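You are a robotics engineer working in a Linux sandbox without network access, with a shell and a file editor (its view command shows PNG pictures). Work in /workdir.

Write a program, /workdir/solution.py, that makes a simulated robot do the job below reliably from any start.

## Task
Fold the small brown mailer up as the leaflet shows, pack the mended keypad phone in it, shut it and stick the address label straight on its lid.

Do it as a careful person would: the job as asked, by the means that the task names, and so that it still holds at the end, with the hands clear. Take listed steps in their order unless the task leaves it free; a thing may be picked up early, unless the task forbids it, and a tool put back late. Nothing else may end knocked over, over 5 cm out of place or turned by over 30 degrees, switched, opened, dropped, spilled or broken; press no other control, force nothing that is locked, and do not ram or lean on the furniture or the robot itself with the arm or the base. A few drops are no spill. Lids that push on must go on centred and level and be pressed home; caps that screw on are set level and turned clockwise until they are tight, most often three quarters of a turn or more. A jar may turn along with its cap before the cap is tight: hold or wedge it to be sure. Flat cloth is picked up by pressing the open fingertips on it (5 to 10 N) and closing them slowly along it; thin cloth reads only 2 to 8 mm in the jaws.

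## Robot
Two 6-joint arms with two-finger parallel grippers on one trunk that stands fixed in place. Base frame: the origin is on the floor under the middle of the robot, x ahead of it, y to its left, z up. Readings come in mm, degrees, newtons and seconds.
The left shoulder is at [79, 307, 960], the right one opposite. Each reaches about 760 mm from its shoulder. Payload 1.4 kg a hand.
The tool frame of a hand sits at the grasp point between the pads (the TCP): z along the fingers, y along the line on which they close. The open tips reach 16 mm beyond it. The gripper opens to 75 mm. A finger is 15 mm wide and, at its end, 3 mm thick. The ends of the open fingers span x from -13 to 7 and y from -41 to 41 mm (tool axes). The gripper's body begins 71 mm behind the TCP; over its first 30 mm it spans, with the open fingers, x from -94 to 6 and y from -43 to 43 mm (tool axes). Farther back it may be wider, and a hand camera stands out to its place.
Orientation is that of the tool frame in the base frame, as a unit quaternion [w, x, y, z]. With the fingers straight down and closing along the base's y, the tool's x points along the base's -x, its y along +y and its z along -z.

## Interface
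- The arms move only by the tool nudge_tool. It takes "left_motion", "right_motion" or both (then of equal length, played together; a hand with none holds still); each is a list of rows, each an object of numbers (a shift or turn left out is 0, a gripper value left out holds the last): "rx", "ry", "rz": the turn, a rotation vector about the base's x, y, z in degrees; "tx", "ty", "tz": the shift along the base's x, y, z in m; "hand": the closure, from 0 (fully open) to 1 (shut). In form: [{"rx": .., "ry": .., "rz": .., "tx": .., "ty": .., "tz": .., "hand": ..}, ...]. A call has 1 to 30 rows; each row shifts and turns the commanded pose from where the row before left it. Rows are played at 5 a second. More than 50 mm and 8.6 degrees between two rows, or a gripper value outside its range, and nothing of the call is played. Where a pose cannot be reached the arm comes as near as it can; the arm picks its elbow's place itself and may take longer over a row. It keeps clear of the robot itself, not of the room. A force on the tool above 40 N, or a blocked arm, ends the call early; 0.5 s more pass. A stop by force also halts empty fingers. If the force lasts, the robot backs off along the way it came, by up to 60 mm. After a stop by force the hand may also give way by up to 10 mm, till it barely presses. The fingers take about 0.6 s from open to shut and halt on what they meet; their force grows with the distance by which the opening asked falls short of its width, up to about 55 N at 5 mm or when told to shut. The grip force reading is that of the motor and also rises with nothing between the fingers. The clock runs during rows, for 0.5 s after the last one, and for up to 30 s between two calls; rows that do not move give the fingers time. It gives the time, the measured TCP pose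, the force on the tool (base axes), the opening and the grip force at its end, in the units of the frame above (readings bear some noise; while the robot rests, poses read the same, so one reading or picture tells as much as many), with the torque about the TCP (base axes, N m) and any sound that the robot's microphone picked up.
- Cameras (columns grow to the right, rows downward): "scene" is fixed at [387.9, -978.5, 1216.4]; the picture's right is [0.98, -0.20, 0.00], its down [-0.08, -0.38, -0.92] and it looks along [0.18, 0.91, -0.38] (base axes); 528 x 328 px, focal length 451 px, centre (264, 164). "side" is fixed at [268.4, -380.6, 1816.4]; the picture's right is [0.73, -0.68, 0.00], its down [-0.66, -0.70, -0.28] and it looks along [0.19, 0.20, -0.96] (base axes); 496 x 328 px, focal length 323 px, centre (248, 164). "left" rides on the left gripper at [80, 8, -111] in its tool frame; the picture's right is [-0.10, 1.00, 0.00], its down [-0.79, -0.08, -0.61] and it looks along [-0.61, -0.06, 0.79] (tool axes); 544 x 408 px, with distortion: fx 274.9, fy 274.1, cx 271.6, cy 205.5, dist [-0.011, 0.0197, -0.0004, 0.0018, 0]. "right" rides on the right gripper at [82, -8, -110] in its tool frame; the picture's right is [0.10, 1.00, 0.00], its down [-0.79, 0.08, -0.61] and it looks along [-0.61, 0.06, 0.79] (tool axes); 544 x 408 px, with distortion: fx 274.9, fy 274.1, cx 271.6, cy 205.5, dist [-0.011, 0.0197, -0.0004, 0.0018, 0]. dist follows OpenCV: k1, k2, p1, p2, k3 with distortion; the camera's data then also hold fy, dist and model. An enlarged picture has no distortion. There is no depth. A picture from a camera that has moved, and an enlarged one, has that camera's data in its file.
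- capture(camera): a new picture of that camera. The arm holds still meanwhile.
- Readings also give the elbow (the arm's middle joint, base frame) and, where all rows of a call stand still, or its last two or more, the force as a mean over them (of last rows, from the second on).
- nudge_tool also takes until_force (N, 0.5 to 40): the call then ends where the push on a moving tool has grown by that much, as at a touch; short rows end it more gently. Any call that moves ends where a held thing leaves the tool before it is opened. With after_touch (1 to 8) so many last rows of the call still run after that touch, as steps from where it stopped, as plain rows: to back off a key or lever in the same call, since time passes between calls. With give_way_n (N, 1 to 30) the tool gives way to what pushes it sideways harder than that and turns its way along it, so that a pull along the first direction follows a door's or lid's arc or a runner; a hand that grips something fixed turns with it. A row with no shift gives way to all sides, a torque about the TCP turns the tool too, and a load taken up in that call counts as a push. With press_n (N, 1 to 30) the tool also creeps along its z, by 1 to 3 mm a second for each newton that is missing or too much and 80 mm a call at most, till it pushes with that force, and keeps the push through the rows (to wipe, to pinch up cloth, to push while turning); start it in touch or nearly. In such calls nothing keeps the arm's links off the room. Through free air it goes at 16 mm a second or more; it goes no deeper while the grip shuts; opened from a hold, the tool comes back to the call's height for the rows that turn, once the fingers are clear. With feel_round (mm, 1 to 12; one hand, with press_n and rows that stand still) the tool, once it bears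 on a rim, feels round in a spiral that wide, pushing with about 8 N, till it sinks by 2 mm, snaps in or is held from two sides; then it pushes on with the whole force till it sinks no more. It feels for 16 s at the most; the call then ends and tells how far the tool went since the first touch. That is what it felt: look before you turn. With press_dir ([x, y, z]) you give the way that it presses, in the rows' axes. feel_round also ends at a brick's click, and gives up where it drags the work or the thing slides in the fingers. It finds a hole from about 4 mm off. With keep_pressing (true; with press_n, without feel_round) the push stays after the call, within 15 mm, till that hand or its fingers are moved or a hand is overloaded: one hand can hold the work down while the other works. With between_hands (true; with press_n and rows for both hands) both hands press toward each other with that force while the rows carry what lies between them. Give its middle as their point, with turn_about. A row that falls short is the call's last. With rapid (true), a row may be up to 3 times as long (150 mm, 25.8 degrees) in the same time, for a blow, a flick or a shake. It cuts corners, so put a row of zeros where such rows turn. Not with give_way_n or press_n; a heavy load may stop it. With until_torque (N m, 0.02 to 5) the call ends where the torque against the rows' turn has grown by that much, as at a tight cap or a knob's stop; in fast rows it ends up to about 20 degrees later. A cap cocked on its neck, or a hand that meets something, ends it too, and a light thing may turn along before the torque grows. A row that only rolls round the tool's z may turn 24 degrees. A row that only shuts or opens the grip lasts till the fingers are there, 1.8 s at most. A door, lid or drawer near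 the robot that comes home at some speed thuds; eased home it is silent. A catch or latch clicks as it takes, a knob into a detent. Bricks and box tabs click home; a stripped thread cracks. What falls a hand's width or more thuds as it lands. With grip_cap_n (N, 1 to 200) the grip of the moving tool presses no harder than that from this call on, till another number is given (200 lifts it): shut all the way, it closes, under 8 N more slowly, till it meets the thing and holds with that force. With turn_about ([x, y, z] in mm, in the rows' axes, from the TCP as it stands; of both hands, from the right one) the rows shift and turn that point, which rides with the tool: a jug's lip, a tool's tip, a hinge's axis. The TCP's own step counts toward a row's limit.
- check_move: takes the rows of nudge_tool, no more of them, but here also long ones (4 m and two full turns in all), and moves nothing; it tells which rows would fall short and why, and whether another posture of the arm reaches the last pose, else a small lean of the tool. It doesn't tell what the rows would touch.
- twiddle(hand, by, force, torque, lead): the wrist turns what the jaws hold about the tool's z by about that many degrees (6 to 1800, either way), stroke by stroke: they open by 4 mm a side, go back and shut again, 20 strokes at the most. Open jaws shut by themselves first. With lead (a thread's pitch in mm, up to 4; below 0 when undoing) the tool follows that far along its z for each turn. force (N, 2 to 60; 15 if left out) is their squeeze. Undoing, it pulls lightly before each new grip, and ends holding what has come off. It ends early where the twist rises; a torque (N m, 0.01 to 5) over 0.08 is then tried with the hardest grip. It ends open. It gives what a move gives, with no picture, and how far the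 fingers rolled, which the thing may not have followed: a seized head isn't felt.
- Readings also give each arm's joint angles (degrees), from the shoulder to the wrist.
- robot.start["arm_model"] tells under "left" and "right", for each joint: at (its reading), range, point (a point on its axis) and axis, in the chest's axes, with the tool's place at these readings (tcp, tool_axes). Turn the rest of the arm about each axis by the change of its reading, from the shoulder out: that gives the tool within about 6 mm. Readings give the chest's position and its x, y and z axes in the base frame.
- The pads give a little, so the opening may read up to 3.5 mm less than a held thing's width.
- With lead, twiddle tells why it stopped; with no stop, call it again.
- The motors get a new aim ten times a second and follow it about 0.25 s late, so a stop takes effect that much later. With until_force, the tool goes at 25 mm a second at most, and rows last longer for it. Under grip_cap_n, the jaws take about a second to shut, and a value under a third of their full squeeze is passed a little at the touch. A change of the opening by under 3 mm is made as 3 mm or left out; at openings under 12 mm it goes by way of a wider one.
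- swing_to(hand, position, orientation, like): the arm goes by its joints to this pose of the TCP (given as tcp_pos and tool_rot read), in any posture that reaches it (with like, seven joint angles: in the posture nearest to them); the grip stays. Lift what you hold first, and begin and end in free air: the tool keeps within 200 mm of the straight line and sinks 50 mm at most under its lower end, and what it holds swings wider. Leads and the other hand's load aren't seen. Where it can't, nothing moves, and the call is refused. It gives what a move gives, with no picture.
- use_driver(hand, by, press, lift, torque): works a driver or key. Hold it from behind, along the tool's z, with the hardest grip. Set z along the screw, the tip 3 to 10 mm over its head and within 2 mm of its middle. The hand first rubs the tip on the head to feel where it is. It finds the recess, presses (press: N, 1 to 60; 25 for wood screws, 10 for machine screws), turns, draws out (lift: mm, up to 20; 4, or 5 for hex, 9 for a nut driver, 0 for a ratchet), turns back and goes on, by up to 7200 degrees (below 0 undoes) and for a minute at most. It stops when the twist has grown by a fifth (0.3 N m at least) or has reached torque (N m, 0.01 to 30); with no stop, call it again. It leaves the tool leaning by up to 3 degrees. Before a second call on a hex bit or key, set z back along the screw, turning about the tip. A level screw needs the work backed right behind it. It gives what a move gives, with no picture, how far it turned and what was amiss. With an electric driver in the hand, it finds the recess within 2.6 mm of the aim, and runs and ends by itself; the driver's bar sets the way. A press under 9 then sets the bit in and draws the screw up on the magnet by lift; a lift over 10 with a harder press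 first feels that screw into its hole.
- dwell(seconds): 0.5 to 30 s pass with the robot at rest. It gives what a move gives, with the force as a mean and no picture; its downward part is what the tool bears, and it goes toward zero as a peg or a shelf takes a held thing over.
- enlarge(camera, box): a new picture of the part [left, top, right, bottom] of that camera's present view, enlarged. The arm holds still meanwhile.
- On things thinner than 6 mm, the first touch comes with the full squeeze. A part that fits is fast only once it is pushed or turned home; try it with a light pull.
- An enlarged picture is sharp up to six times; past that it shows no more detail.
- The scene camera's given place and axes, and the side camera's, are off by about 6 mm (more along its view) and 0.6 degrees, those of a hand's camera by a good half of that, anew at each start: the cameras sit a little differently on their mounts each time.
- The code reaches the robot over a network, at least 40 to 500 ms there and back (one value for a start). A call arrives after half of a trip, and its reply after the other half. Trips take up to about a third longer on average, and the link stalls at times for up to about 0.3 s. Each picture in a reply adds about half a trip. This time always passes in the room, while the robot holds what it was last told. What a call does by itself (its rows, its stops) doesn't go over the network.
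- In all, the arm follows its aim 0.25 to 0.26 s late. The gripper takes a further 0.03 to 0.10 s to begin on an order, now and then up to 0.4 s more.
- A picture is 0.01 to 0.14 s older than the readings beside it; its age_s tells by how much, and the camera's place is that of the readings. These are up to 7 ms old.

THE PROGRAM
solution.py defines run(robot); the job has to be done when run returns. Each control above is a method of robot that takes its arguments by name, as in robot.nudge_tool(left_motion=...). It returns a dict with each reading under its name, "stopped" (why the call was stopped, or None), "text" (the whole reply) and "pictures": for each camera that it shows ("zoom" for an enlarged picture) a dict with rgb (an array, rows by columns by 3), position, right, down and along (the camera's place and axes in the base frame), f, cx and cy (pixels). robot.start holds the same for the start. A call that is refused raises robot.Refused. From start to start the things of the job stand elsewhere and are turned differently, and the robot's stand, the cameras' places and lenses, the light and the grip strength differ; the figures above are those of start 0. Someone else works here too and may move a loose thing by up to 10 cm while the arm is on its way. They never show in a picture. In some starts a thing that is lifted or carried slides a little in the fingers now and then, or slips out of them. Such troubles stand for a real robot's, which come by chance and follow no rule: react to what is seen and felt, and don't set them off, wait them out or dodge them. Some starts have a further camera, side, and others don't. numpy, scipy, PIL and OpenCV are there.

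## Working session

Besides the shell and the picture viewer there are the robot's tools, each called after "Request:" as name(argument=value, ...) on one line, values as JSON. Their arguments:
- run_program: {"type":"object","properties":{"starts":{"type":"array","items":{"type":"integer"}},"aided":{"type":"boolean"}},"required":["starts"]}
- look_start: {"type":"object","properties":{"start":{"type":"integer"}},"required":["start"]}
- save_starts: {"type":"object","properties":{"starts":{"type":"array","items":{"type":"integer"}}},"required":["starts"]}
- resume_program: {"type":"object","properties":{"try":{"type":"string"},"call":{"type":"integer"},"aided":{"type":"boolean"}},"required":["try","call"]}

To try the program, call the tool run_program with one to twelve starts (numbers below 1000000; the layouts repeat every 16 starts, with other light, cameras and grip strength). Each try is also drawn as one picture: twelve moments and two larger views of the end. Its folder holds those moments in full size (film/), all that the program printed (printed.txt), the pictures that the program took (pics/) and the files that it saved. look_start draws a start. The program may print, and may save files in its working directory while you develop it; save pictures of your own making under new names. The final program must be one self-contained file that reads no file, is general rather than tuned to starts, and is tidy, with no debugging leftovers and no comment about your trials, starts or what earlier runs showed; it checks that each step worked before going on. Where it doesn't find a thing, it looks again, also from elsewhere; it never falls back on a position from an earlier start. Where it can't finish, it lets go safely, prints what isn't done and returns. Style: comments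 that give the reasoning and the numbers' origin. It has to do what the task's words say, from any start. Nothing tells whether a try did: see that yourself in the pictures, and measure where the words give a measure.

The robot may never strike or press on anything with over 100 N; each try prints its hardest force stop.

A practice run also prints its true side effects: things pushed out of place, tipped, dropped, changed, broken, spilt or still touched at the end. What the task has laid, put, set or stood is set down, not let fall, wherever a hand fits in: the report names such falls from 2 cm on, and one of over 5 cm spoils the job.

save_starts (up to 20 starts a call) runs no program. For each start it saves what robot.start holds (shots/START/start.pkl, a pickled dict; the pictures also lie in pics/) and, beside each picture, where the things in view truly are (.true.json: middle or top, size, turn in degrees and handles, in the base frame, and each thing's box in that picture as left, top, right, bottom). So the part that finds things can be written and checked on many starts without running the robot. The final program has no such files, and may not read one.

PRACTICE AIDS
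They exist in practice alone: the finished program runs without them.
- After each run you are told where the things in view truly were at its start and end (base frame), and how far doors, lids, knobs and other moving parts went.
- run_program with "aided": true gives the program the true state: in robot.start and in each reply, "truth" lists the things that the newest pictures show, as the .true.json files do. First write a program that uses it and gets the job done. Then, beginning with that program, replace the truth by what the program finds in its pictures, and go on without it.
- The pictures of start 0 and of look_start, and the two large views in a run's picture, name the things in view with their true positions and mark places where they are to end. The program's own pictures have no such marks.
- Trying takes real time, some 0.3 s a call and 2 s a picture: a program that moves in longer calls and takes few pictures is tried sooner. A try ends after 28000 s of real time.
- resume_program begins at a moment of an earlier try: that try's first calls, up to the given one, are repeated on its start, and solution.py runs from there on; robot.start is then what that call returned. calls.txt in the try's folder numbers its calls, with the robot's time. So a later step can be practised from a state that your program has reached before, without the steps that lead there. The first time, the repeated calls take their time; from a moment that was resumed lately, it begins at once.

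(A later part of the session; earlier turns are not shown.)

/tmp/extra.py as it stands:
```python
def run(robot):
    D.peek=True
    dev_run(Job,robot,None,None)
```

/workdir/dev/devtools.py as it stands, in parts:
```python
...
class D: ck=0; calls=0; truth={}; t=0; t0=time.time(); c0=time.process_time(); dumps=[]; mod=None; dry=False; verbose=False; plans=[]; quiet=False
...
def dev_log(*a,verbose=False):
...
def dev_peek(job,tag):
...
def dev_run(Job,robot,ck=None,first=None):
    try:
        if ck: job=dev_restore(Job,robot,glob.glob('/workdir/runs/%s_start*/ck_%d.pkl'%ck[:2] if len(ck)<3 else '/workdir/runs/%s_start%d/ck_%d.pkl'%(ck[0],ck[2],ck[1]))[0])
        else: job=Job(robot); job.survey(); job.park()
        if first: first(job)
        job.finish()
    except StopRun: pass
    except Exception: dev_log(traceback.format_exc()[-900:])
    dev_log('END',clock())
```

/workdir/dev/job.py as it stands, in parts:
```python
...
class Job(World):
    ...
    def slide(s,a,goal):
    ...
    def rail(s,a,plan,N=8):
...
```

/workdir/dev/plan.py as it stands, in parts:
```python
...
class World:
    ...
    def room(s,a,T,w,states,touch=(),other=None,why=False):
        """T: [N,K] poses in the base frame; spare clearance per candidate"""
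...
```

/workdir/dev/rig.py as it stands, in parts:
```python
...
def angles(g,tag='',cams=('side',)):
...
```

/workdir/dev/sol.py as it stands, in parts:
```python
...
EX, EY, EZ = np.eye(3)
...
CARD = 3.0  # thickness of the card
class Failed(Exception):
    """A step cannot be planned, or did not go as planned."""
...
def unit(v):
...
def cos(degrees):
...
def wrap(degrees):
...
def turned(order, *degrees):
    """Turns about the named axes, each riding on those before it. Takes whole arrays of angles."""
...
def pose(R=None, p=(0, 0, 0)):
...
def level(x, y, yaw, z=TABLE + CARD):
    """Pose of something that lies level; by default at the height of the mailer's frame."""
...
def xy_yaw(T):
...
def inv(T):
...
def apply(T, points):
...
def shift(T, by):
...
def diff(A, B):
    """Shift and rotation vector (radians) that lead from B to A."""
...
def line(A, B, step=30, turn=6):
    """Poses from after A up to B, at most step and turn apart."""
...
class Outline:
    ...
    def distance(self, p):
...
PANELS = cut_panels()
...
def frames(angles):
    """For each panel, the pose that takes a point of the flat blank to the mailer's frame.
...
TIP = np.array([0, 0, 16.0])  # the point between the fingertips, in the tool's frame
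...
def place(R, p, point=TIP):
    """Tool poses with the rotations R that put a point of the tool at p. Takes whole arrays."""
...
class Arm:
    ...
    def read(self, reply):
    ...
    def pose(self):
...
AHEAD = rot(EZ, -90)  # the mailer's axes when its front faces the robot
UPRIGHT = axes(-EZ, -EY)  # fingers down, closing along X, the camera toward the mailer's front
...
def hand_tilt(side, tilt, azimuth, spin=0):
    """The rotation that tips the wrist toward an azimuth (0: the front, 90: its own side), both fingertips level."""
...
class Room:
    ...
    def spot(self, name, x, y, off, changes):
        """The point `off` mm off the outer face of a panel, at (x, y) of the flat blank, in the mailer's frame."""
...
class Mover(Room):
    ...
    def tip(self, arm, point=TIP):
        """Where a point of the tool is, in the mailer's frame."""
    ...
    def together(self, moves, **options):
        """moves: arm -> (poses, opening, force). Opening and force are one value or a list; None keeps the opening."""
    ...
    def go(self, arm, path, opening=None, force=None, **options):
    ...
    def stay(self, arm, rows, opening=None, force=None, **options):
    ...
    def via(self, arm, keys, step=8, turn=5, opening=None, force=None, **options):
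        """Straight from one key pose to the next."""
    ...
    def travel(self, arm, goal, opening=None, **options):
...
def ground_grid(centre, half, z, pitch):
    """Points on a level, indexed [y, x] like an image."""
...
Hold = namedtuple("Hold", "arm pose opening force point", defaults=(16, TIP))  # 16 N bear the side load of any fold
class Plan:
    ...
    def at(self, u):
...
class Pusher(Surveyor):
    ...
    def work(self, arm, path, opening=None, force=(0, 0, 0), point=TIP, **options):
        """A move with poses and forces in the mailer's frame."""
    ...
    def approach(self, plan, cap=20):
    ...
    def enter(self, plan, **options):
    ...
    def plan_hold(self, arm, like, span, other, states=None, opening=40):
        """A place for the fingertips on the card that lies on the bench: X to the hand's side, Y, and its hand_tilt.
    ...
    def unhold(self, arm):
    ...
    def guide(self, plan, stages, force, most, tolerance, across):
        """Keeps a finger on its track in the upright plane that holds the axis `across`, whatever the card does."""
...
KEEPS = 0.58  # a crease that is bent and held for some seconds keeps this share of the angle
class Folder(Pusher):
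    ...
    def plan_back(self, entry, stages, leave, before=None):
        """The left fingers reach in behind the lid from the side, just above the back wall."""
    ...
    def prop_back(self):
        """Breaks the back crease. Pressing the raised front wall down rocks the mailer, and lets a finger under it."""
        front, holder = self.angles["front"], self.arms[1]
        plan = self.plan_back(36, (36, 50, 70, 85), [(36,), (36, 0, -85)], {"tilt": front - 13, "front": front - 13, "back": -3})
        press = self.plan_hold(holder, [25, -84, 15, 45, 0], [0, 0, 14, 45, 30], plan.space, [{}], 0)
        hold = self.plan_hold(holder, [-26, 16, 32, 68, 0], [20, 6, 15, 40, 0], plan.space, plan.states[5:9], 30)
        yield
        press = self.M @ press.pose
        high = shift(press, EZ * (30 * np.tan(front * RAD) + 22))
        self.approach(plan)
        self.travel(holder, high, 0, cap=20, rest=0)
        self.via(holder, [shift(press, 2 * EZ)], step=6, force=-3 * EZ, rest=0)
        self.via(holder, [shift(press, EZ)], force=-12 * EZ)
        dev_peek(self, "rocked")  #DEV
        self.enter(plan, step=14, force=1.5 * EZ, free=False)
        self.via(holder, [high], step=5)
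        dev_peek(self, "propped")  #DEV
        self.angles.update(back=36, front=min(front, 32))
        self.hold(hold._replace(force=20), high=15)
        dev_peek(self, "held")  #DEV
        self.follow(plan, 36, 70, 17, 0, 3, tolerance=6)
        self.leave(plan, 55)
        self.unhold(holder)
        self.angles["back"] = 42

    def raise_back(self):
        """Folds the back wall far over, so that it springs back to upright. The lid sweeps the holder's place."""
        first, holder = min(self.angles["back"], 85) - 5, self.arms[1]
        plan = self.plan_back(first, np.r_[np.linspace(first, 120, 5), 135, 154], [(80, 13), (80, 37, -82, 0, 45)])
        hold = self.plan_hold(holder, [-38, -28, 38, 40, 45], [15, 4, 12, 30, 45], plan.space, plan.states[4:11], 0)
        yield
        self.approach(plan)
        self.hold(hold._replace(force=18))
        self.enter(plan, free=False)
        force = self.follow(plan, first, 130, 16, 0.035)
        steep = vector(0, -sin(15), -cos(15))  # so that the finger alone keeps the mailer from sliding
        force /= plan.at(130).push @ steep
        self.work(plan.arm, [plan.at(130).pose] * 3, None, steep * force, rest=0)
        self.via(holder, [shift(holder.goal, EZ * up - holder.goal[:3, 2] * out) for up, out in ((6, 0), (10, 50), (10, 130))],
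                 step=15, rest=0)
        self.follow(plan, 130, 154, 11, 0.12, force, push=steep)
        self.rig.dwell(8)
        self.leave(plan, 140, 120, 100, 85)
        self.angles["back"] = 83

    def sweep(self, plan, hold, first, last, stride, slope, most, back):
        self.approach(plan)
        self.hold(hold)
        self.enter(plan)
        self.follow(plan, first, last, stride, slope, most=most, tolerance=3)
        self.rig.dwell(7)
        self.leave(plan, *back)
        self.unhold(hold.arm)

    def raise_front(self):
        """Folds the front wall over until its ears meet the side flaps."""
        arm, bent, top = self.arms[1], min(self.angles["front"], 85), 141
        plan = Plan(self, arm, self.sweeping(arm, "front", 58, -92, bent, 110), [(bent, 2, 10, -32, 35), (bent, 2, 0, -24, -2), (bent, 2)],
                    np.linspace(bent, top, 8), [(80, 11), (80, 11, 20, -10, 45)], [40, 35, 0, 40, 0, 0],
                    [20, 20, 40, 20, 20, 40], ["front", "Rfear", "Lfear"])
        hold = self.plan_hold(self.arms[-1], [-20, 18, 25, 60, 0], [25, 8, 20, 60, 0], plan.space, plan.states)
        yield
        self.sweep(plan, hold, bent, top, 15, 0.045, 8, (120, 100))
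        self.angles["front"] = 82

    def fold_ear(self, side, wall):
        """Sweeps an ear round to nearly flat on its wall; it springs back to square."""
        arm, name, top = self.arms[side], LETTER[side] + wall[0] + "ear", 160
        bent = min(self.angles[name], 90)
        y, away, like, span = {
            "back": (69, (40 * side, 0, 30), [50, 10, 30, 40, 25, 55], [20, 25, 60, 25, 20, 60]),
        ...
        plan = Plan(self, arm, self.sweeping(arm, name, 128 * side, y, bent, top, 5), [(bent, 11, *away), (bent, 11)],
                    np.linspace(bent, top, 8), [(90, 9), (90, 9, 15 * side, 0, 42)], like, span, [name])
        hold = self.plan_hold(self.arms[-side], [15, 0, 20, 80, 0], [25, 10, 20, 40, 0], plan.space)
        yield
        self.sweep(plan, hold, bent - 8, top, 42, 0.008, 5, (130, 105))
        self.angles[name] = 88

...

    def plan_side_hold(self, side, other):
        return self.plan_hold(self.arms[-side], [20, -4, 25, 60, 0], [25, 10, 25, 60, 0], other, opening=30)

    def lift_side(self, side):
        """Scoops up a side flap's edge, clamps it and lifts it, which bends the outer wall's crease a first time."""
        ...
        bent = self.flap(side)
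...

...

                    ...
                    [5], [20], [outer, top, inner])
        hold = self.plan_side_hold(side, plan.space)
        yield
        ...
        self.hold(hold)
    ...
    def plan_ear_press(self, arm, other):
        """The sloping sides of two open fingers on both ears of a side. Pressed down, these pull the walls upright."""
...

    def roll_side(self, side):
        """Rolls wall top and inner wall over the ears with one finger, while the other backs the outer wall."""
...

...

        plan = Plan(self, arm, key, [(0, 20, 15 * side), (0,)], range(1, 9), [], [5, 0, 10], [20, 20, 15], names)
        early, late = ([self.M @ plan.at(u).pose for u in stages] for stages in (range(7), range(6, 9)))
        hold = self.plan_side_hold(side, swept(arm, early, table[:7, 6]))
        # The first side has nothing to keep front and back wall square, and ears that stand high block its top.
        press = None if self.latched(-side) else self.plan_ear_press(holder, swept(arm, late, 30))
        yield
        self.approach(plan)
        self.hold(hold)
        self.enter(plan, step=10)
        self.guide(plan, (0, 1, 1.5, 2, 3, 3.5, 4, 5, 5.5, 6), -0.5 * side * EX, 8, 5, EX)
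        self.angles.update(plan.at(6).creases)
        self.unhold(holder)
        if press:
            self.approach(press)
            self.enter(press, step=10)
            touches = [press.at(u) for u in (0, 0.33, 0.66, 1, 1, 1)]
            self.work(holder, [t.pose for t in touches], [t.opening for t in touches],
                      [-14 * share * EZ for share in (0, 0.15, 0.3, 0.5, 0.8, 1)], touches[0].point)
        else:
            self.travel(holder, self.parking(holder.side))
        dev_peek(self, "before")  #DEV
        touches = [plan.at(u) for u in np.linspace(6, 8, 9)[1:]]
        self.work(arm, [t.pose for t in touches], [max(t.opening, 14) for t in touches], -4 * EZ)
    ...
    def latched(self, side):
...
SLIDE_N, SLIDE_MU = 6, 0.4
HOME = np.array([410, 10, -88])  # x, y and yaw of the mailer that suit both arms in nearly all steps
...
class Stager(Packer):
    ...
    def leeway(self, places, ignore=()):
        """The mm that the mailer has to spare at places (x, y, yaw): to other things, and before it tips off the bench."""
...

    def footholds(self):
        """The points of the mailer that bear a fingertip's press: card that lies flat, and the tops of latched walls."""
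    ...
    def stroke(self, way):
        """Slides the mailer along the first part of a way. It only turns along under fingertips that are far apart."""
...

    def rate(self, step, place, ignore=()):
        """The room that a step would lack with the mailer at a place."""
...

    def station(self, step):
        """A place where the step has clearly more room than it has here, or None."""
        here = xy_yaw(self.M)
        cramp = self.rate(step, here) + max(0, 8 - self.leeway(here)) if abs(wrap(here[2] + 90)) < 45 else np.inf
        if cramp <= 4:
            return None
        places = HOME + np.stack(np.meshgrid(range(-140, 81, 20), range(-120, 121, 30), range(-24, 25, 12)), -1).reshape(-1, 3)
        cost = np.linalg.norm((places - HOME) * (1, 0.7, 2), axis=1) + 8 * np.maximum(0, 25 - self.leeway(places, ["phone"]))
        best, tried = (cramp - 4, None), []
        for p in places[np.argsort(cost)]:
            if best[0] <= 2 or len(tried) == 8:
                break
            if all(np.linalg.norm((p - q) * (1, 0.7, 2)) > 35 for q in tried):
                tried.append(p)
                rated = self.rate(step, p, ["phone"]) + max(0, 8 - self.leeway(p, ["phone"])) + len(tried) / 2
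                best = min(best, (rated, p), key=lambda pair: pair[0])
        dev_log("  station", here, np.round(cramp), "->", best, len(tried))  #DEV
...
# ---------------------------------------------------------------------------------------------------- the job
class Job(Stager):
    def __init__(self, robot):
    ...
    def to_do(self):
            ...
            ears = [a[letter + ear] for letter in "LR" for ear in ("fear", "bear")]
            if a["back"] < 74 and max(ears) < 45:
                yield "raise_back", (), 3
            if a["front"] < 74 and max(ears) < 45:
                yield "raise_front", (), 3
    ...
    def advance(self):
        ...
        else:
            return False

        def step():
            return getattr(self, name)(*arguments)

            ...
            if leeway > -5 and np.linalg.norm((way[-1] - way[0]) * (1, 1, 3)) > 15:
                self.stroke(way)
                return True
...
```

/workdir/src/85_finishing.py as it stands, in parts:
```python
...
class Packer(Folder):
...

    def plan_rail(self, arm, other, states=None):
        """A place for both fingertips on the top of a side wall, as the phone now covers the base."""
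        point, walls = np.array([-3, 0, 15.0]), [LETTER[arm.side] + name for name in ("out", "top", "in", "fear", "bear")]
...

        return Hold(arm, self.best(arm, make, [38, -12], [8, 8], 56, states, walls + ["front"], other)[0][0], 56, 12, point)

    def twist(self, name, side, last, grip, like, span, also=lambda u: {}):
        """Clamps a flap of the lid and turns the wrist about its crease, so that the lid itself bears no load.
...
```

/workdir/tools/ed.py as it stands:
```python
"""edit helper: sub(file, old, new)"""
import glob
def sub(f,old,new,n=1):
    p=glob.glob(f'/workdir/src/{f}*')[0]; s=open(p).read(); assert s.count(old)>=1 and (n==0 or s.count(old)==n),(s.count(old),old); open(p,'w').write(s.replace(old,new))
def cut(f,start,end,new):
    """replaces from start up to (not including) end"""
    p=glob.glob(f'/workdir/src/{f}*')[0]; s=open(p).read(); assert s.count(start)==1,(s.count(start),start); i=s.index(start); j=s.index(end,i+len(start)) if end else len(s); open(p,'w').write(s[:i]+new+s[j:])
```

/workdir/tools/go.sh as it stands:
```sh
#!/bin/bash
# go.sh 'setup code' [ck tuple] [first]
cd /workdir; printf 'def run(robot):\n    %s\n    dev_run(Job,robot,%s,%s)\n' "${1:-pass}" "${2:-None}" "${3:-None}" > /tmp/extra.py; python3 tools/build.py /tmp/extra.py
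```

```bash
cd /workdir; python3 tools/log.py 071 11 357 400 v | grep -v "plan view" | awk '!s[$0]++' | cut -c1-330 | head -48; python3 tools/log.py 071 9 363 363 v | grep -v "plan view" | awk '!s[$0]++'
```

```text
@357 roll_side -1:
  plan __init__ left [4 -2 10] trunk 10 Lwing 10 lid 11
  plan plan_hold right [20 -4 25 60 0] front 20 Rfear 21 bench 23
  plan __init__ right [45 4 -76] Rfear 7 Rwing 7 Rin 9
  guide 1.0:F0,0 e-2,-1 w-0 | 1.5:F0,0 e-0,-1 w-0 | 2.0:F0,-0 e1,-1 w-0 | 3.0:F1,-0 e2,-3 w1 | 3.5:F2,-1 e-1,-4 w-0 | 4.0:F2,-2 e-2,-5 w2 | 5.0:F2,-3 e-7,-9 w0 | 5.0:F2,-4 e-8,-9 w0 | 5.0:F1,-4 e-7,-8 w0 | 5.5:F-0,-5 e-6,-8 w1 | 5.5:F-0,-5 e-4,-6 w1 | 6.0:F-1,-6 e-5,-10 w2 | 6.0:F-0,-7 e-5,-11 w2 | 6.0:F-0,-8 e-5,-11 w2
  ~ guided 358 15 -77. Lbear=117 Lfear=120 Lin=87 Lout=100 Ltop=10 back=62 front=65
  ~ before 358 15 -77. Lbear=117 Lfear=162 Lin=86 Lout=99 Ltop=16 Rfear=92 back=65 front=80
  ~ upright 358 15 -77. Lbear=116 Lfear=163 Lin=88 Lout=98 Ltop=16 Rfear=92 back=67 front=81 !meet the robot's body; !limit at 40 N;
  FAILED stopped in row 2 (left hand): the force on the tool passed its limit at 40 N (the readings are from after the stop); the commanded pose is now the measured one
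  => (352 7 -80.) Lin=53 Lout=60 Ltop=10 front=80
@400 roll_side -1:
  plan __init__ left [6 0 9] trunk 9 Lwing 9 lid 10
  plan plan_hold right [20 -4 25 60 0] front 15 Rfear 19 bench 23
  plan __init__ right [46 4 -78] Rfear 7 Rwing 7 Rin 7
  plan __init__ right [46 4 -78] Rfear 7 Rwing 7 Rin 7 !left the tool;
  guide 1.0:F0,0 e-2,-2 w0 | 1.5:F0,-0 e-0,-1 w-0 | 2.0:F0,-0 e-1,-1 w0 | 3.0:F0,-0 e-1,-2 w1 | 3.5:F0,-1 e-1,-2 w0 | 4.0:F0,-1 e-1,-3 w-1 | 5.0:F0,-1 e-1,-1 w-1 | 5.5:F0,-1 e-1,-3 w-0 | 6.0:F0,-2 e-0,-4 w1
  ~ guided 351 11 -79. Lbear=88 Lfear=94 Lin=109 Lout=88 back=68
  ~ before 348 8 -81. Lbear=89 Lfear=94 Lin=109 Lout=88 Ltop=16 Rfear=92 back=78 front=84
  ~ upright 349 9 -82. Lbear=90 Lfear=91 Lin=124 Lout=90 Ltop=36 Rfear=92 back=79 front=84
  squeezed 8.6 [-89.4 4.3 19.7]
  ~ squeezed 349 9 -82. Lbear=90 Lfear=90 Lin=123 Lout=91 Ltop=56 Rfear=92 back=80 front=84 !meet the robot's body;
  roll 4 0.4 600 8.6
  roll 8 -0.6 1134 8.7
  roll 12 -2.4 2400 8.7
  roll 16 1.0 2400 10.1
  roll 20 5.2 2400 12.3
  roll 22 7.2 2400 13.5
  roll 24 9.0 2400 14.4
  ~ rolled 349 9 -82. Lbear=90 Lfear=90 Lin=117 Lout=91 Ltop=63 Rbear=96 Rfear=93 back=81 front=85
  => (305 47 -127.) Lbear=104 Lfear=127 Lin=102 Lout=96 Ltop=5 Rbear=103 Rfear=71 Rout=-48 back=65
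@363 fold_ear 1 front:
  plan __init__ right [6 24 6 9 3 80] front 4 tuck 4 Rfear 10
  plan plan_hold left [40 -8 40 97 0] other arm -3 tuck -2 Lin -1
  follow 23.5>12.6(0.8N e7 p2) 65.5>19.2(2.5N e32 p13) 65.5>19.2(4.1N e34 p13) 65.5>19.2(5.0N e33 p13) 65.5>19.2(5.0N e33 p12) 65.5>19.2(5.0N e33 p12) 65.5>19.2(5.0N e32 p12)
  ~ followed 363 91 -64. Rfear=20 Rout=-3 Rtop=3 front=104
  => (350 95 -64.) Rfear=10
```

```bash
cd /workdir; cat > /tmp/e.py <<'EOF'
import sys; sys.path.insert(0,'/workdir/tools')
from ed import *
cut('80','    def raise_back(self):','    def sweep(self','')
sub('80','''    def raise_front(self):''','''    def raise_back(self):
        """Folds the back wall far over, so that it springs back to upright.

        The hard first part needs the holder near the pushing finger. Later the lid sweeps that place.
        """
        bent, holder = min(self.angles["back"], 85) - 5, self.arms[1]
        top = 122 if bent < 55 else 152
        plan = self.plan_back(bent, np.linspace(bent, top, 7), [(KEEPS * top - 8, 13), (KEEPS * top - 8, 37, -82, 0, 45)])
        like, span, opening = ([-38, -24, 38, 40, 45], [15, 6, 12, 30, 45], 0) if bent < 55 else ([133, -20, 48, 90, 0], [4, 3, 10, 20, 0], 50)
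        hold = self.plan_hold(holder, like, span, plan.space, plan.states, opening)._replace(force=18)
        yield
        self.sweep(plan, hold, bent, top, 16, 0.04, 16, (top - 15, top - 30, top - 45))
        self.angles["back"] = min(KEEPS * top, 85)

    def raise_front(self):''')
sub('80','ear", 160','ear", 144')
sub('80','''        self.sweep(plan, hold, bent - 8, top, 42, 0.008, 5, (130, 105))
        self.angles[name] = 88''','''        self.sweep(plan, hold, bent - 8, top, 38, 0.008, 5, (120, 100))
        self.angles[name] = KEEPS * top''')
sub('80','[(90, 9), (90, 9, 15 * side, 0, 42)]','[(80, 9), (80, 9, 15 * side, 0, 42)]')
cut('80','        early, late = (','        dev_peek(self, "before")','''        # The first side has nothing to keep front and back wall square, and ears that stand high block its top.
        hold = self.plan_rail(holder, plan.space) if self.latched(-side) else self.plan_ear_press(holder, plan.space)
        yield
        self.approach(plan)
        if self.latched(-side):
            self.hold(hold)
        else:
            self.approach(hold)
            self.enter(hold, step=10)
            touches = [hold.at(u) for u in (0, 0.33, 0.66, 1, 1, 1)]
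            self.work(holder, [t.pose for t in touches], [t.opening for t in touches],
                      [-14 * share * EZ for share in (0, 0.15, 0.3, 0.5, 0.8, 1)], touches[0].point)
            dev_log("  press lag", self.tip(holder, touches[0].point) - apply(touches[-1].pose, touches[0].point), holder.width - touches[-1].opening, verbose=True)  #DEV
        dev_peek(self, "held")  #DEV
        self.enter(plan, step=10)
        self.guide(plan, (0, 1, 1.5, 2, 3, 3.5, 4, 5, 5.5, 6), -0.5 * side * EX, 8, 5, EX)
        self.angles.update(plan.at(6).creases)
''')
sub('80','''        dev_peek(self, "before")  #DEV
''','')
sub('80','''        if press:
            self.unhold(holder)
''','''        self.unhold(holder)
''')
s=open('/workdir/src/85_finishing.py').read(); i=s.index('    def plan_rail('); j=s.index('    def twist('); rail=s[i:j]; open('/workdir/src/85_finishing.py','w').write(s[:i]+s[j:])
sub('80','    def roll_side(self',rail.replace('the top of a side wall, as the phone now covers the base','the top of a latched side wall').replace(', other, states=None)',', other)').replace('56, states,','56, None,')+'    def roll_side(self')
cut('80','    def plan_side_hold','    def lift_side','')
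sub('80','hold = self.plan_side_hold(side, plan.space)','hold = self.plan_hold(self.arms[-side], [20, -4, 25, 60, 0], [25, 10, 25, 60, 0], plan.space, opening=30)')

cut('88','    def footholds(self):','    def rate(self','''    def slide(self, way):
        """Moves the mailer along the first part of a way, as far as the hands can turn with it."""
        way = way[:max(2, np.sum(np.maximum.accumulate(np.abs(way[:, 2] - way[0, 2])) < 80))]
        places = np.array([self.M] + [T for a, b in zip(way, way[1:]) for T in line(level(*a), level(*b), 10, 4)])
        sampled = np.linspace(0, len(places) - 1, 4).astype(int)
        (self.shove if self.angles["front"] > 65 else self.drag)(places, sampled, [self.angles] + [{}] * 3)
        self.M = places[-1]

    def drag(self, places, sampled, states):
        """Drags the mailer under the fingertips of both hands. It only turns along if they are far apart."""
        grid = ground_grid((0, 70), (180, 160), 0, 20).reshape(-1, 3)
        spots = np.vstack([grid[PANELS[name].outline.distance(grid) < -12] for name, F in frames(self.angles).items() if F[2, 2] > cos(5)])
        tips, middle = (np.stack([apply(T, points) for T in places], -2) for points in (spots, (0, 35, 0)))
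        tips = tips[((tips[..., 0] > self.near + 20) & (tips[..., 1] < self.left - 20)).all(1)]  # over the bench
        paths, ways = {}, {}
        for side, arm in self.arms.items():
            grips = place(AHEAD @ hand_tilt(side, 28, 60), tips)
            spare = self.spare(arm, grips[:, sampled], 0, states)
            outward = (side * (middle - tips)[..., 1]).min(1)
            k = np.argmax(np.minimum(outward, 130) + 8 * np.minimum(spare, 3))
            dev_log("  foothold", apply(inv(self.M), tips[k, 0]), round(spare[k]), round(outward[k]))  #DEV
            if spare[k] < -12:
                raise Failed(f"no room for the {arm.name} hand to slide the mailer")
            paths[arm], ways[arm] = grips[k], unit(np.diff(tips[k], axis=0))
        for arm, path in paths.items():
            self.hold(Hold(arm, inv(self.M) @ path[0], 0, SLIDE_N))
        self.together({arm: (list(path[1:]), 0, SLIDE_N * (SLIDE_MU * ways[arm] - EZ)) for arm, path in paths.items()})
        dev_log("  slid", xy_yaw(places[-1]), "tip lag", *[apply(arm.goal, TIP) - apply(arm.pose(), TIP) for arm in paths], verbose=True)  #DEV
        self.together({arm: ([arm.pose()] * 2, 0, [-SLIDE_N / 2 * EZ, 0 * EZ]) for arm in paths}, rest=0)
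        for arm in paths:
            self.unhold(arm)

    def shove(self, places, sampled, states):
        """Takes the mailer by its upright front wall, beside the thumb notch, with the hand that has more room."""
        front, plans = min(self.angles["front"], 90), []
        for side, arm in self.arms.items():
            def make(x):
                grip = place(turned("XYZ", 90 - front, side * x[:, 0], side * 90) @ UPRIGHT, self.spot("front", side * 38, -80, -CARD / 2, {}))
                return inv(self.M) @ places[sampled] @ grip[:, None]

            self.cramp = side * places[:, 1, 3].mean() / 50
            try:
                grip = self.best(arm, make, [12], [22], 30, states, ["front"])[0][0]
                plans.append((self.cramp, side, grip))
            except Failed:
                continue
        if not plans:
            raise Failed("neither hand can slide the mailer")
        _, side, grip = min(plans)
        arm, grips = self.arms[side], places @ grip
        self.travel(arm, shift(grips[0], 50 * EZ), 30, cap=20, rest=0)
        self.via(arm, [grips[0]], step=12, free=True)
        self.stay(arm, 7, 0, rest=0)
        self.go(arm, list(grips[1:]), rest=2)
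        self.stay(arm, 3, 30, rest=0)
        self.via(arm, [shift(grips[-1], 50 * EZ)], step=12, rest=0)

''')
cut('88','    def station(self','        places = HOME','''    def station(self, step):
        """A place where the step has clearly more room than it has here, or None."""
        def awkward(p, ignore=()):  # near HOME the steps have margins that the model of the hands does not show
            astray = np.linalg.norm([p[0] - HOME[0], wrap(p[2] - HOME[2]) * 2.5])
            return (max(0, astray - 25) / 4 + max(0, 8 - self.leeway(p, ignore)) + self.rate(step, p, ignore)
                    if astray < 130 else np.inf)

        here = xy_yaw(self.M)
        cramp = awkward(here)
        if cramp <= 4:
            return None
''')
sub('88','range(-120, 121, 30)','range(-120, 181, 30)')
sub('88','(1, 0.7, 2), axis=1) + 8','(1, 0.4, 2), axis=1) + 8')
sub('88','len(tried) == 8','len(tried) == 14')
sub('88','np.linalg.norm((p - q) * (1, 0.7, 2)) > 35','np.linalg.norm((p - q) * (1, 0.7, 2)) > 38')
sub('88','''                rated = self.rate(step, p, ["phone"]) + max(0, 8 - self.leeway(p, ["phone"])) + len(tried) / 2
                best = min(best, (rated, p), key=lambda pair: pair[0])''','''                best = min(best, (awkward(p, ["phone"]), p), key=lambda pair: pair[0])''')
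sub('90','self.stroke(way)','self.slide(way)')
sub('90','''                break
        else:
            return False
''','''                break
            if name in ESSENTIAL:
                return False
        else:
            return False
''')
sub('90','class Job(Stager):','ESSENTIAL = ("prop_back", "lift_side", "roll_side", "pack", "shut_lid")  # what follows makes no sense without these\n\n\nclass Job(Stager):')
sub('90','''a["back"] < 74 and''','''a["back"] < 79 and''')
sub('90','"raise_back", (), 3','"raise_back", (), 4')
sub('90','''a["front"] < 74 and''','''a["front"] < 78 and''')
EOF
python3 /tmp/e.py; python3 tools/build.py only; cat > tools/dry.sh <<'EOF'
#!/bin/bash
for S in "$@"; do ( mkdir -p /workdir/runs/dry_start$S; cd /workdir/runs/dry_start$S; python3 /workdir/dev/fake.py $S 2>&1 | tail -4 ) & [ $(jobs -r | wc -l) -ge 2 ] && wait -n; done; wait
for S in "$@"; do echo "S$S: $(grep -c '>>' /workdir/runs/dry_start$S/log.txt) steps, last $(grep '>>' /workdir/runs/dry_start$S/log.txt | tail -1)"; python3 /workdir/tools/log.py dry $S | grep 'station\|FAIL\|route' | sed 's/@0 //; s/plan [a-zA-Z_ ]*-[0-9]*;//g' | cut -c1-150 | head -${N:-8}; done
EOF
chmod +x tools/dry.sh; tools/dry.sh 9 11
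```

```text
2037 lines
S9: 35 steps, last >> shut_lid @0
pinch Lin: station [444 127 -108] 17.0 -> (0.0, ([410, 130, -88])) 1; move phone [485 415 0]; (444 127 -108.) 
pinch Lin: station [444 127 -108] 17.0 -> (0.0, ([410, 130, -88])) 1; way 21; (410 130 -88.) 
raise_back:    station [410 130 -88] inf -> ((3.75), ([370, 160, -88])) 14; move phone [575 385 120]; (410 130 -88.) 
raise_back:    station [410 130 -88] inf -> ((3.75), ([370, 160, -88])) 14; way 40; (370 160 -88.) 
raise_back: route right label -13 hold; (370 160 -88.) back=85
raise_front:  station [370 160 -88] inf -> (0.0, ([410, 100, -88])) 1; move phone [530 400 0]; (370 160 -88.) 
raise_front:  station [370 160 -88] inf -> (0.0, ([410, 100, -88])) 1; way 24; (410 100 -88.) 
lift_side 1:    station [410 100 -88] inf -> ((11.687611891670663), ([410, 160, -88])) 14; move phone [320 400 60]; (410 100 -88.) 
S11: 25 steps, last >> shut_lid @0
pinch Lin: station [429 67 -172] inf -> (0.0, ([410, 10, -88])) 1; way 24; (408 14 -92.) 
```

```bash
cd /workdir; python3 - <<'EOF'
import re
s=open('dev/devtools.py').read()
if 'D.job' not in s:
    s=s.replace("        if first: first(job)\n","        D.job=job\n        if first: first(job)\n")
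    s+='''def again(n,*a,most=2):
    "true when a step other than a pinch has been tried `most` times, or the mailer was slid 4 times for it"
    return (n!='pinch' and D.job.tries[n,a]>=most+(n=='raise_back')) or D.job.slides[n,a]>=4
'''
    open('dev/devtools.py','w').write(s)
EOF
tools/go.sh 'D.peek=True; D.stop=again'
```

```text
2042 lines
```

Request:
run_program(starts=[11,5,4], aided=true)

```text
start 11: the program ran to its end; ended at 1010 s after 522 calls; force stops 0; side effects: none; picture: runs/072_start11/film.png
truly, at the start (base frame, mm): small brown mailer middle [429.0, 67.0, 741.0], turned -172.0 degrees; mended keypad phone middle [463.0, 317.0, 748.0], turned 137.0 degrees; small brown mailer inside top [430.0, 63.0, 743.0], turned -172.0 degrees; address label middle [558.0, -243.0, 815.0], turned -70.0 degrees; small brown mailer tuck flap middle [460.0, -159.0, 741.0], turned to 0.0 degrees (shut 90.0, open 0.0); small brown mailer right lid wing middle [352.0, -101.0, 741.0], turned to 0.0 degrees (shut 90.0, open 0.0); label feeder middle [594.0, -230.0, 777.0], turned -70.0 degrees
truly, at the end (base frame, mm): small brown mailer middle [401.0, 20.0, 741.0], turned -97.0 degrees; mended keypad phone middle [455.0, 331.0, 748.0], turned -149.0 degrees; small brown mailer inside top [405.0, 19.0, 743.0], turned -97.0 degrees; address label middle [558.0, -243.0, 815.0], turned -70.0 degrees; small brown mailer right inner wall middle [381.0, -147.0, 754.0], turned to 28.6 degrees (shut 90.0, open 0.0); small brown mailer left wall top middle [416.0, 142.0, 783.0], turned to 35.1 degrees (shut 90.0, open 0.0); small brown mailer left inner wall middle [413.0, 120.0, 793.0], turned to 76.7 degrees (shut 90.0, open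 0.0); small brown mailer right wall top middle [384.0, -124.0, 742.0], turned to 0.9 degrees (shut 90.0, open 0.0); small brown mailer left front ear middle [379.0, 115.0, 766.0], turned to 84.1 degrees (shut 90.0, open 0.0); small brown mailer right lid wing middle [483.0, -90.0, 835.0], turned to -1.3 degrees (shut 90.0, open 0.0); small brown mailer left outer wall middle [414.0, 127.0, 761.0], turned to 51.7 degrees (shut 90.0, open 0.0); small brown mailer right front ear middle [356.0, -71.0, 766.0], turned to 77.0 degrees (shut 90.0, open 0.0); small brown mailer right outer wall middle [387.0, -97.0, 742.0], turned to 0.9 degrees (shut 90.0, open 0.0); small brown mailer right back ear middle [429.0, -76.0, 770.0], turned to 84.4 degrees (shut 90.0, open 0.0); small brown mailer left lid wing middle [499.0, 106.0, 838.0], turned to 26.5 degrees (shut 90.0, open 0.0); small brown mailer left back ear middle [451.0, 108.0, 770.0], turned to 81.8 degrees (shut 90.0, open 0.0)
truly, parts that move: small brown mailer tuck flap turns from 90 (shut) to 0 (open) degrees: 0 at the start, 0 to 0 on the way, 0 at the end; small brown mailer right lid wing turns from 90 (shut) to 0 (open) degrees: 0 at the start, -1.8 to 0.1 on the way, -1.3 at the end; small brown mailer right front ear turns from 90 (shut) to 0 (open) degrees: -0 at the start, -14.4 to 141.3 on the way, 77 at the end; small brown mailer front wall turns from 90 (shut) to 0 (open) degrees: 0 at the start, -0.1 to 141.4 on the way, 84.5 at the end; small brown mailer right outer wall turns from 90 (shut) to 0 (open) degrees: -0 at the start, -0.1 to 6.8 on the way, 0.9 at the end; small brown mailer right wall top turns from 90 (shut) to 0 (open) degrees: -0 at the start, -0 to 10.1 on the way, 0.9 at the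 end; small brown mailer right inner wall turns from 90 (shut) to 0 (open) degrees: -0 at the start, -0.1 to 56.3 on the way, 28.6 at the end; small brown mailer right back ear turns from 90 (shut) to 0 (open) degrees: 0 at the start, -37.3 to 143.6 on the way, 84.4 at the end

start 5: the program ran to its end; ended at 853 s after 474 calls; force stops 1, the hardest at 45 N; side effects: none; picture: runs/072_start5/film.png
truly, at the start (base frame, mm): small brown mailer middle [496.0, -34.0, 741.0], turned -54.0 degrees; mended keypad phone middle [360.0, 221.0, 748.0], turned 146.0 degrees; small brown mailer inside top [500.0, -32.0, 743.0], turned -54.0 degrees; address label middle [480.0, -381.0, 815.0], turned -72.0 degrees; small brown mailer left front ear middle [368.0, 12.0, 741.0], turned to -0.0 degrees (shut 90.0, open 0.0); small brown mailer left inner wall middle [395.0, 104.0, 741.0], turned to 0.0 degrees (shut 90.0, open 0.0); small brown mailer left wall top middle [411.0, 83.0, 741.0], turned to 0.0 degrees (shut 90.0, open 0.0); small brown mailer left outer wall middle [427.0, 61.0, 741.0], turned to 0.0 degrees (shut 90.0, open 0.0); small brown mailer front wall middle [434.0, -80.0, 741.0], turned to 0.0 degrees (shut 90.0, open 0.0); small brown mailer left back ear middle [491.0, 103.0, 741.0], turned to 0.0 degrees (shut 90.0, open 0.0); label feeder middle [516.0, -370.0, 777.0], turned -72.0 degrees; small brown mailer back wall middle [559.0, 12.0, 741.0], turned to -0.0 degrees (shut 90.0, open 0.0); small brown mailer left lid wing middle [564.0, 138.0, 741.0], turned to 0.0 degrees (shut 90.0, open 0.0); small brown mailer right front ear middle [501.0, -171.0, 741.0], turned to -0.0 degrees (shut 90.0, open 0.0); small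 brown mailer lid middle [621.0, 57.0, 741.0], turned to -0.0 degrees (shut 90.0, open 0.0); small brown mailer right outer wall middle [566.0, -129.0, 741.0], turned to 0.0 degrees (shut 90.0, open 0.0)
truly, at the end (base frame, mm): small brown mailer middle [398.0, -30.0, 741.0], turned -77.0 degrees; mended keypad phone middle [332.0, 255.0, 748.0], turned -151.0 degrees; small brown mailer inside top [401.0, -30.0, 743.0], turned -77.0 degrees; address label middle [480.0, -381.0, 815.0], turned -72.0 degrees; label feeder middle [516.0, -370.0, 777.0], turned -72.0 degrees; small brown mailer right inner wall middle [437.0, -196.0, 750.0], turned to 19.8 degrees (shut 90.0, open 0.0); small brown mailer left lid wing middle [442.0, 82.0, 842.0], turned to -1.4 degrees (shut 90.0, open 0.0); small brown mailer left wall top middle [369.0, 90.0, 783.0], turned to 18.3 degrees (shut 90.0, open 0.0); small brown mailer left inner wall middle [373.0, 73.0, 800.0], turned to 71.5 degrees (shut 90.0, open 0.0); small brown mailer right front ear middle [386.0, -128.0, 767.0], turned to 84.0 degrees (shut 90.0, open 0.0); small brown mailer right wall top middle [431.0, -171.0, 742.0], turned to 0.1 degrees (shut 90.0, open 0.0); small brown mailer left outer wall middle [373.0, 75.0, 761.0], turned to 52.5 degrees (shut 90.0, open 0.0); small brown mailer right outer wall middle [425.0, -145.0, 742.0], turned to 0.2 degrees (shut 90.0, open 0.0); small brown mailer right lid wing middle [487.0, -111.0, 842.0], turned to 0.0 degrees (shut 90.0, open 0.0); small brown mailer left front ear middle [343.0, 53.0, 767.0], turned to 81.8 degrees (shut 90.0, open 0.0); small brown mailer left back ear middle [409.0, 67.0, 767.0], turned to 84.7 degrees (shut 90.0, open 0.0)
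truly, parts that move: small brown mailer left front ear turns from 90 (shut) to 0 (open) degrees: -0 at the start, -12.8 to 144.9 on the way, 81.8 at the end; small brown mailer left inner wall turns from 90 (shut) to 0 (open) degrees: 0 at the start, -0.1 to 126.3 on the way, 71.5 at the end; small brown mailer left wall top turns from 90 (shut) to 0 (open) degrees: 0 at the start, -1.2 to 65.2 on the way, 18.3 at the end; small brown mailer left outer wall turns from 90 (shut) to 0 (open) degrees: 0 at the start, -0.1 to 91.5 on the way, 52.5 at the end; small brown mailer front wall turns from 90 (shut) to 0 (open) degrees: 0 at the start, 0 to 140.6 on the way, 83.7 at the end; small brown mailer left back ear turns from 90 (shut) to 0 (open) degrees: 0 at the start, -10.3 to 148 on the way, 84.7 at the end; small brown mailer back wall turns from 90 (shut) to 0 (open) degrees: -0 at the start, -0 to 141 on the way, 92 at the end; small brown mailer left lid wing turns from 90 (shut) to 0 (open) degrees: 0 at the start, -5.3 to 1.5 on the way, -1.4 at the end

start 4: the program ran to its end; ended at 471 s after 281 calls; force stops 1, the hardest at 40 N; side effects: none; picture: runs/072_start4/film.png
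truly, at the start (base frame, mm): small brown mailer middle [448.0, 98.0, 741.0], turned -96.0 degrees; mended keypad phone middle [606.0, 297.0, 748.0], turned 140.0 degrees; small brown mailer inside top [452.0, 98.0, 743.0], turned -96.0 degrees; address label middle [496.0, -251.0, 815.0], turned -121.0 degrees; label feeder middle [529.0, -270.0, 777.0], turned -121.0 degrees; small brown mailer left inner wall middle [465.0, 269.0, 741.0], turned to 0.0 degrees (shut 90.0, open 0.0); small brown mailer left front ear middle [383.0, 219.0, 741.0], turned to -0.0 degrees (shut 90.0, open 0.0); small brown mailer left wall top middle [462.0, 243.0, 741.0], turned to 0.0 degrees (shut 90.0, open 0.0); small brown mailer left outer wall middle [460.0, 215.0, 741.0], turned to 0.0 degrees (shut 90.0, open 0.0)
truly, at the end (base frame, mm): small brown mailer middle [424.0, 13.0, 741.0], turned -82.0 degrees; mended keypad phone middle [606.0, 297.0, 748.0], turned 140.0 degrees; small brown mailer inside top [428.0, 14.0, 743.0], turned -82.0 degrees; address label middle [496.0, -251.0, 815.0], turned -121.0 degrees; small brown mailer right inner wall middle [448.0, -154.0, 752.0], turned to 26.2 degrees (shut 90.0, open 0.0); small brown mailer right front ear middle [367.0, -109.0, 753.0], turned to 0.2 degrees (shut 90.0, open 0.0); label feeder middle [529.0, -270.0, 777.0], turned -121.0 degrees; small brown mailer right wall top middle [444.0, -130.0, 742.0], turned to 1.0 degrees (shut 90.0, open 0.0); small brown mailer right outer wall middle [441.0, -103.0, 742.0], turned to 0.1 degrees (shut 90.0, open 0.0); small brown mailer left inner wall middle [400.0, 182.0, 749.0], turned to 17.2 degrees (shut 90.0, open 0.0); small brown mailer left lid wing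 middle [477.0, 121.0, 843.0], turned to 1.3 degrees (shut 90.0, open 0.0); small brown mailer right back ear middle [498.0, -90.0, 764.0], turned to -4.1 degrees (shut 90.0, open 0.0); small brown mailer left wall top middle [404.0, 157.0, 742.0], turned to 1.0 degrees (shut 90.0, open 0.0); small brown mailer left front ear middle [335.0, 115.0, 753.0], turned to 0.0 degrees (shut 90.0, open 0.0); small brown mailer right lid wing middle [505.0, -75.0, 843.0], turned to 1.4 degrees (shut 90.0, open 0.0); small brown mailer left outer wall middle [408.0, 130.0, 742.0], turned to 0.1 degrees (shut 90.0, open 0.0)
truly, parts that move: small brown mailer left inner wall turns from 90 (shut) to 0 (open) degrees: 0 at the start, -0.2 to 39.3 on the way, 17.2 at the end; small brown mailer left front ear turns from 90 (shut) to 0 (open) degrees: -0 at the start, -0 to 0.1 on the way, 0 at the end; small brown mailer left wall top turns from 90 (shut) to 0 (open) degrees: 0 at the start, 0 to 10.9 on the way, 1 at the end; small brown mailer left outer wall turns from 90 (shut) to 0 (open) degrees: 0 at the start, -0.1 to 0.6 on the way, 0.1 at the end; small brown mailer front wall turns from 90 (shut) to 0 (open) degrees: 0 at the start, 0 to 78.7 on the way, 30.8 at the end; small brown mailer right inner wall turns from 90 (shut) to 0 (open) degrees: 0 at the start, 0 to 53.1 on the way, 26.2 at the end; small brown mailer right front ear turns from 90 (shut) to 0 (open) degrees: -0 at the start, -0 to 0.2 on the way, 0.2 at the end; small brown mailer right wall top turns from 90 (shut) to 0 (open) degrees: 0 at the start, 0 to 7.7 on the way, 1 at the end
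```

```bash
cd /workdir; for S in 11 5 4; do python3 tools/log.py 072 $S | grep -v '^@[0-9]* pinch [a-zA-Z]*: ([-0-9. ]*) [A-Za-z]*=[0-9]*$' | cut -c1-260; done
```

```text
 bench 278.0 392.0 [734 69.4 -94 ] phone [468.3 311 -44.5] label [556.2 -249.4 -71.5];
@45 pinch Lin: station [430.5 61.8 -173 ] inf -> (0.0, ([410, 10, -88])) 1; way 24; (436 62 -122.) 
@61 pinch Lin: station [435.5 61.7 -122 ] 16.0 -> (0.0, ([410, 10, -88])) 1; move phone [463 325 30]; (436 62 -122.) 
@77 pinch Lin: station [435.5 61.7 -122 ] 16.0 -> (0.0, ([410, 10, -88])) 1; way 41; (421 25 -95.) 
@204 lift_front: (424 8 -92.) front=40
@223 prop_back: (431 6 -90.) back=42 front=31
@246 raise_back: (425 -2 -90.) back=71
@266 raise_back: (417 -0 -87.) Lbear=-17 Rbear=-17 back=85
@290 raise_front: !meet the other arm; !left forearm leant; (398 17 -89.) back=80 front=45
@315 raise_front: (398 17 -89.) front=84
@342 fold_ear 1 back: (398 17 -89.) Rbear=84
@361 fold_ear 1 front: (397 18 -89.) Rfear=82
@380 fold_ear -1 back: (398 16 -90.) Lbear=82
@399 fold_ear -1 front: (398 16 -90.) Lfear=84 front=80
@418 lift_side -1: (396 15 -90.) Lout=41
@444 roll_side -1: !left the tool; (403 16 -98.) Lin=77 Lout=52 Ltop=35 Lwing=31 Rfear=77 back=89 front=84 lid=-9
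@488 flatten_wing -1: (403 16 -98.) Lwing=26
@505 flatten_wing -1: (402 15 -98.)  END #522 t1010 wall902 cpu35;
 bench 286.0 308.0 [722.3 3.5 -100 ] phone [359.3 229.8 -33.2] label [488 -373.2 -71.7];
@45 pinch Lin: station [499.9 -24.2 -52.7] 33.0 -> (0.0, ([410, 10, -88])) 1; move phone [336 265 30]; (500 -24 -53.) 
@61 pinch Lin: station [499.9 -24.2 -52.7] 33.0 -> (0.0, ([410, 10, -88])) 1; way 20; (424 0 -82.) 
@174 lift_front: (432 -6 -80.) front=41
@193 prop_back: (431 -14 -82.) back=42 front=32
@216 raise_back: (426 -17 -83.) back=71
@236 raise_back: (415 -15 -79.) back=82
@257 raise_front: (417 -13 -78.) front=84
@281 fold_ear 1 back: (417 -12 -78.) Rbear=85
@299 fold_ear 1 front: (416 -11 -78.) Rfear=84 front=79
@318 fold_ear -1 back: (416 -11 -78.) Lbear=83
@337 fold_ear -1 front: (414 -12 -78.) Lfear=82
@357 lift_side -1: (415 -12 -78.) Lout=41
@383 roll_side -1: !left the tool; !limit at 45 N; FAILED stopped in row 2 (left hand): the force on the tool passed its limit at 45 N (the readings are from aft; route right other arm -32; (399 -18 -75.) Lin=72 Lout=52 Ltop=37 Rbear=80 front=84
@428 roll_side -1: !left the tool; !meet the other arm; (402 -23 -76.) Ltop=18 Rbear=77 back=89 END #474 t853 wall774 cpu31;
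 bench 290.0 396.0 [718 -26.6 -94 ] phone [619.3 295.8 -39.7] label [505.7 -251.7 -120.7];
@45 pinch Lin: station [458.7 98.6 -96 ] 7.0 -> (0.0, ([410, 10, -88])) 1; way 21; (424 26 -90.) 
@130 pinch front: !limit at 40 N; FAILED stopped in row 11 (right hand): the force on the tool passed its limit at 40 N (the readings are from a; (430 19 -89.) front=25
@145 lift_front: (433 18 -87.) front=40
@164 prop_back: (436 10 -87.) back=42 front=30
@187 raise_back: (434 7 -88.) back=71
@207 raise_back: (423 9 -84.) Lbear=-4 Rbear=-4 back=85
@231 raise_front: !meet the other arm; (426 9 -82.) front=17
@252 raise_front: !meet the other arm; swing refused it found no way there; nothing moved; !left forearm leant; !blocked; (435 14 -82.) back=82 front=31 END #280 t471 wall400 cpu19;
```

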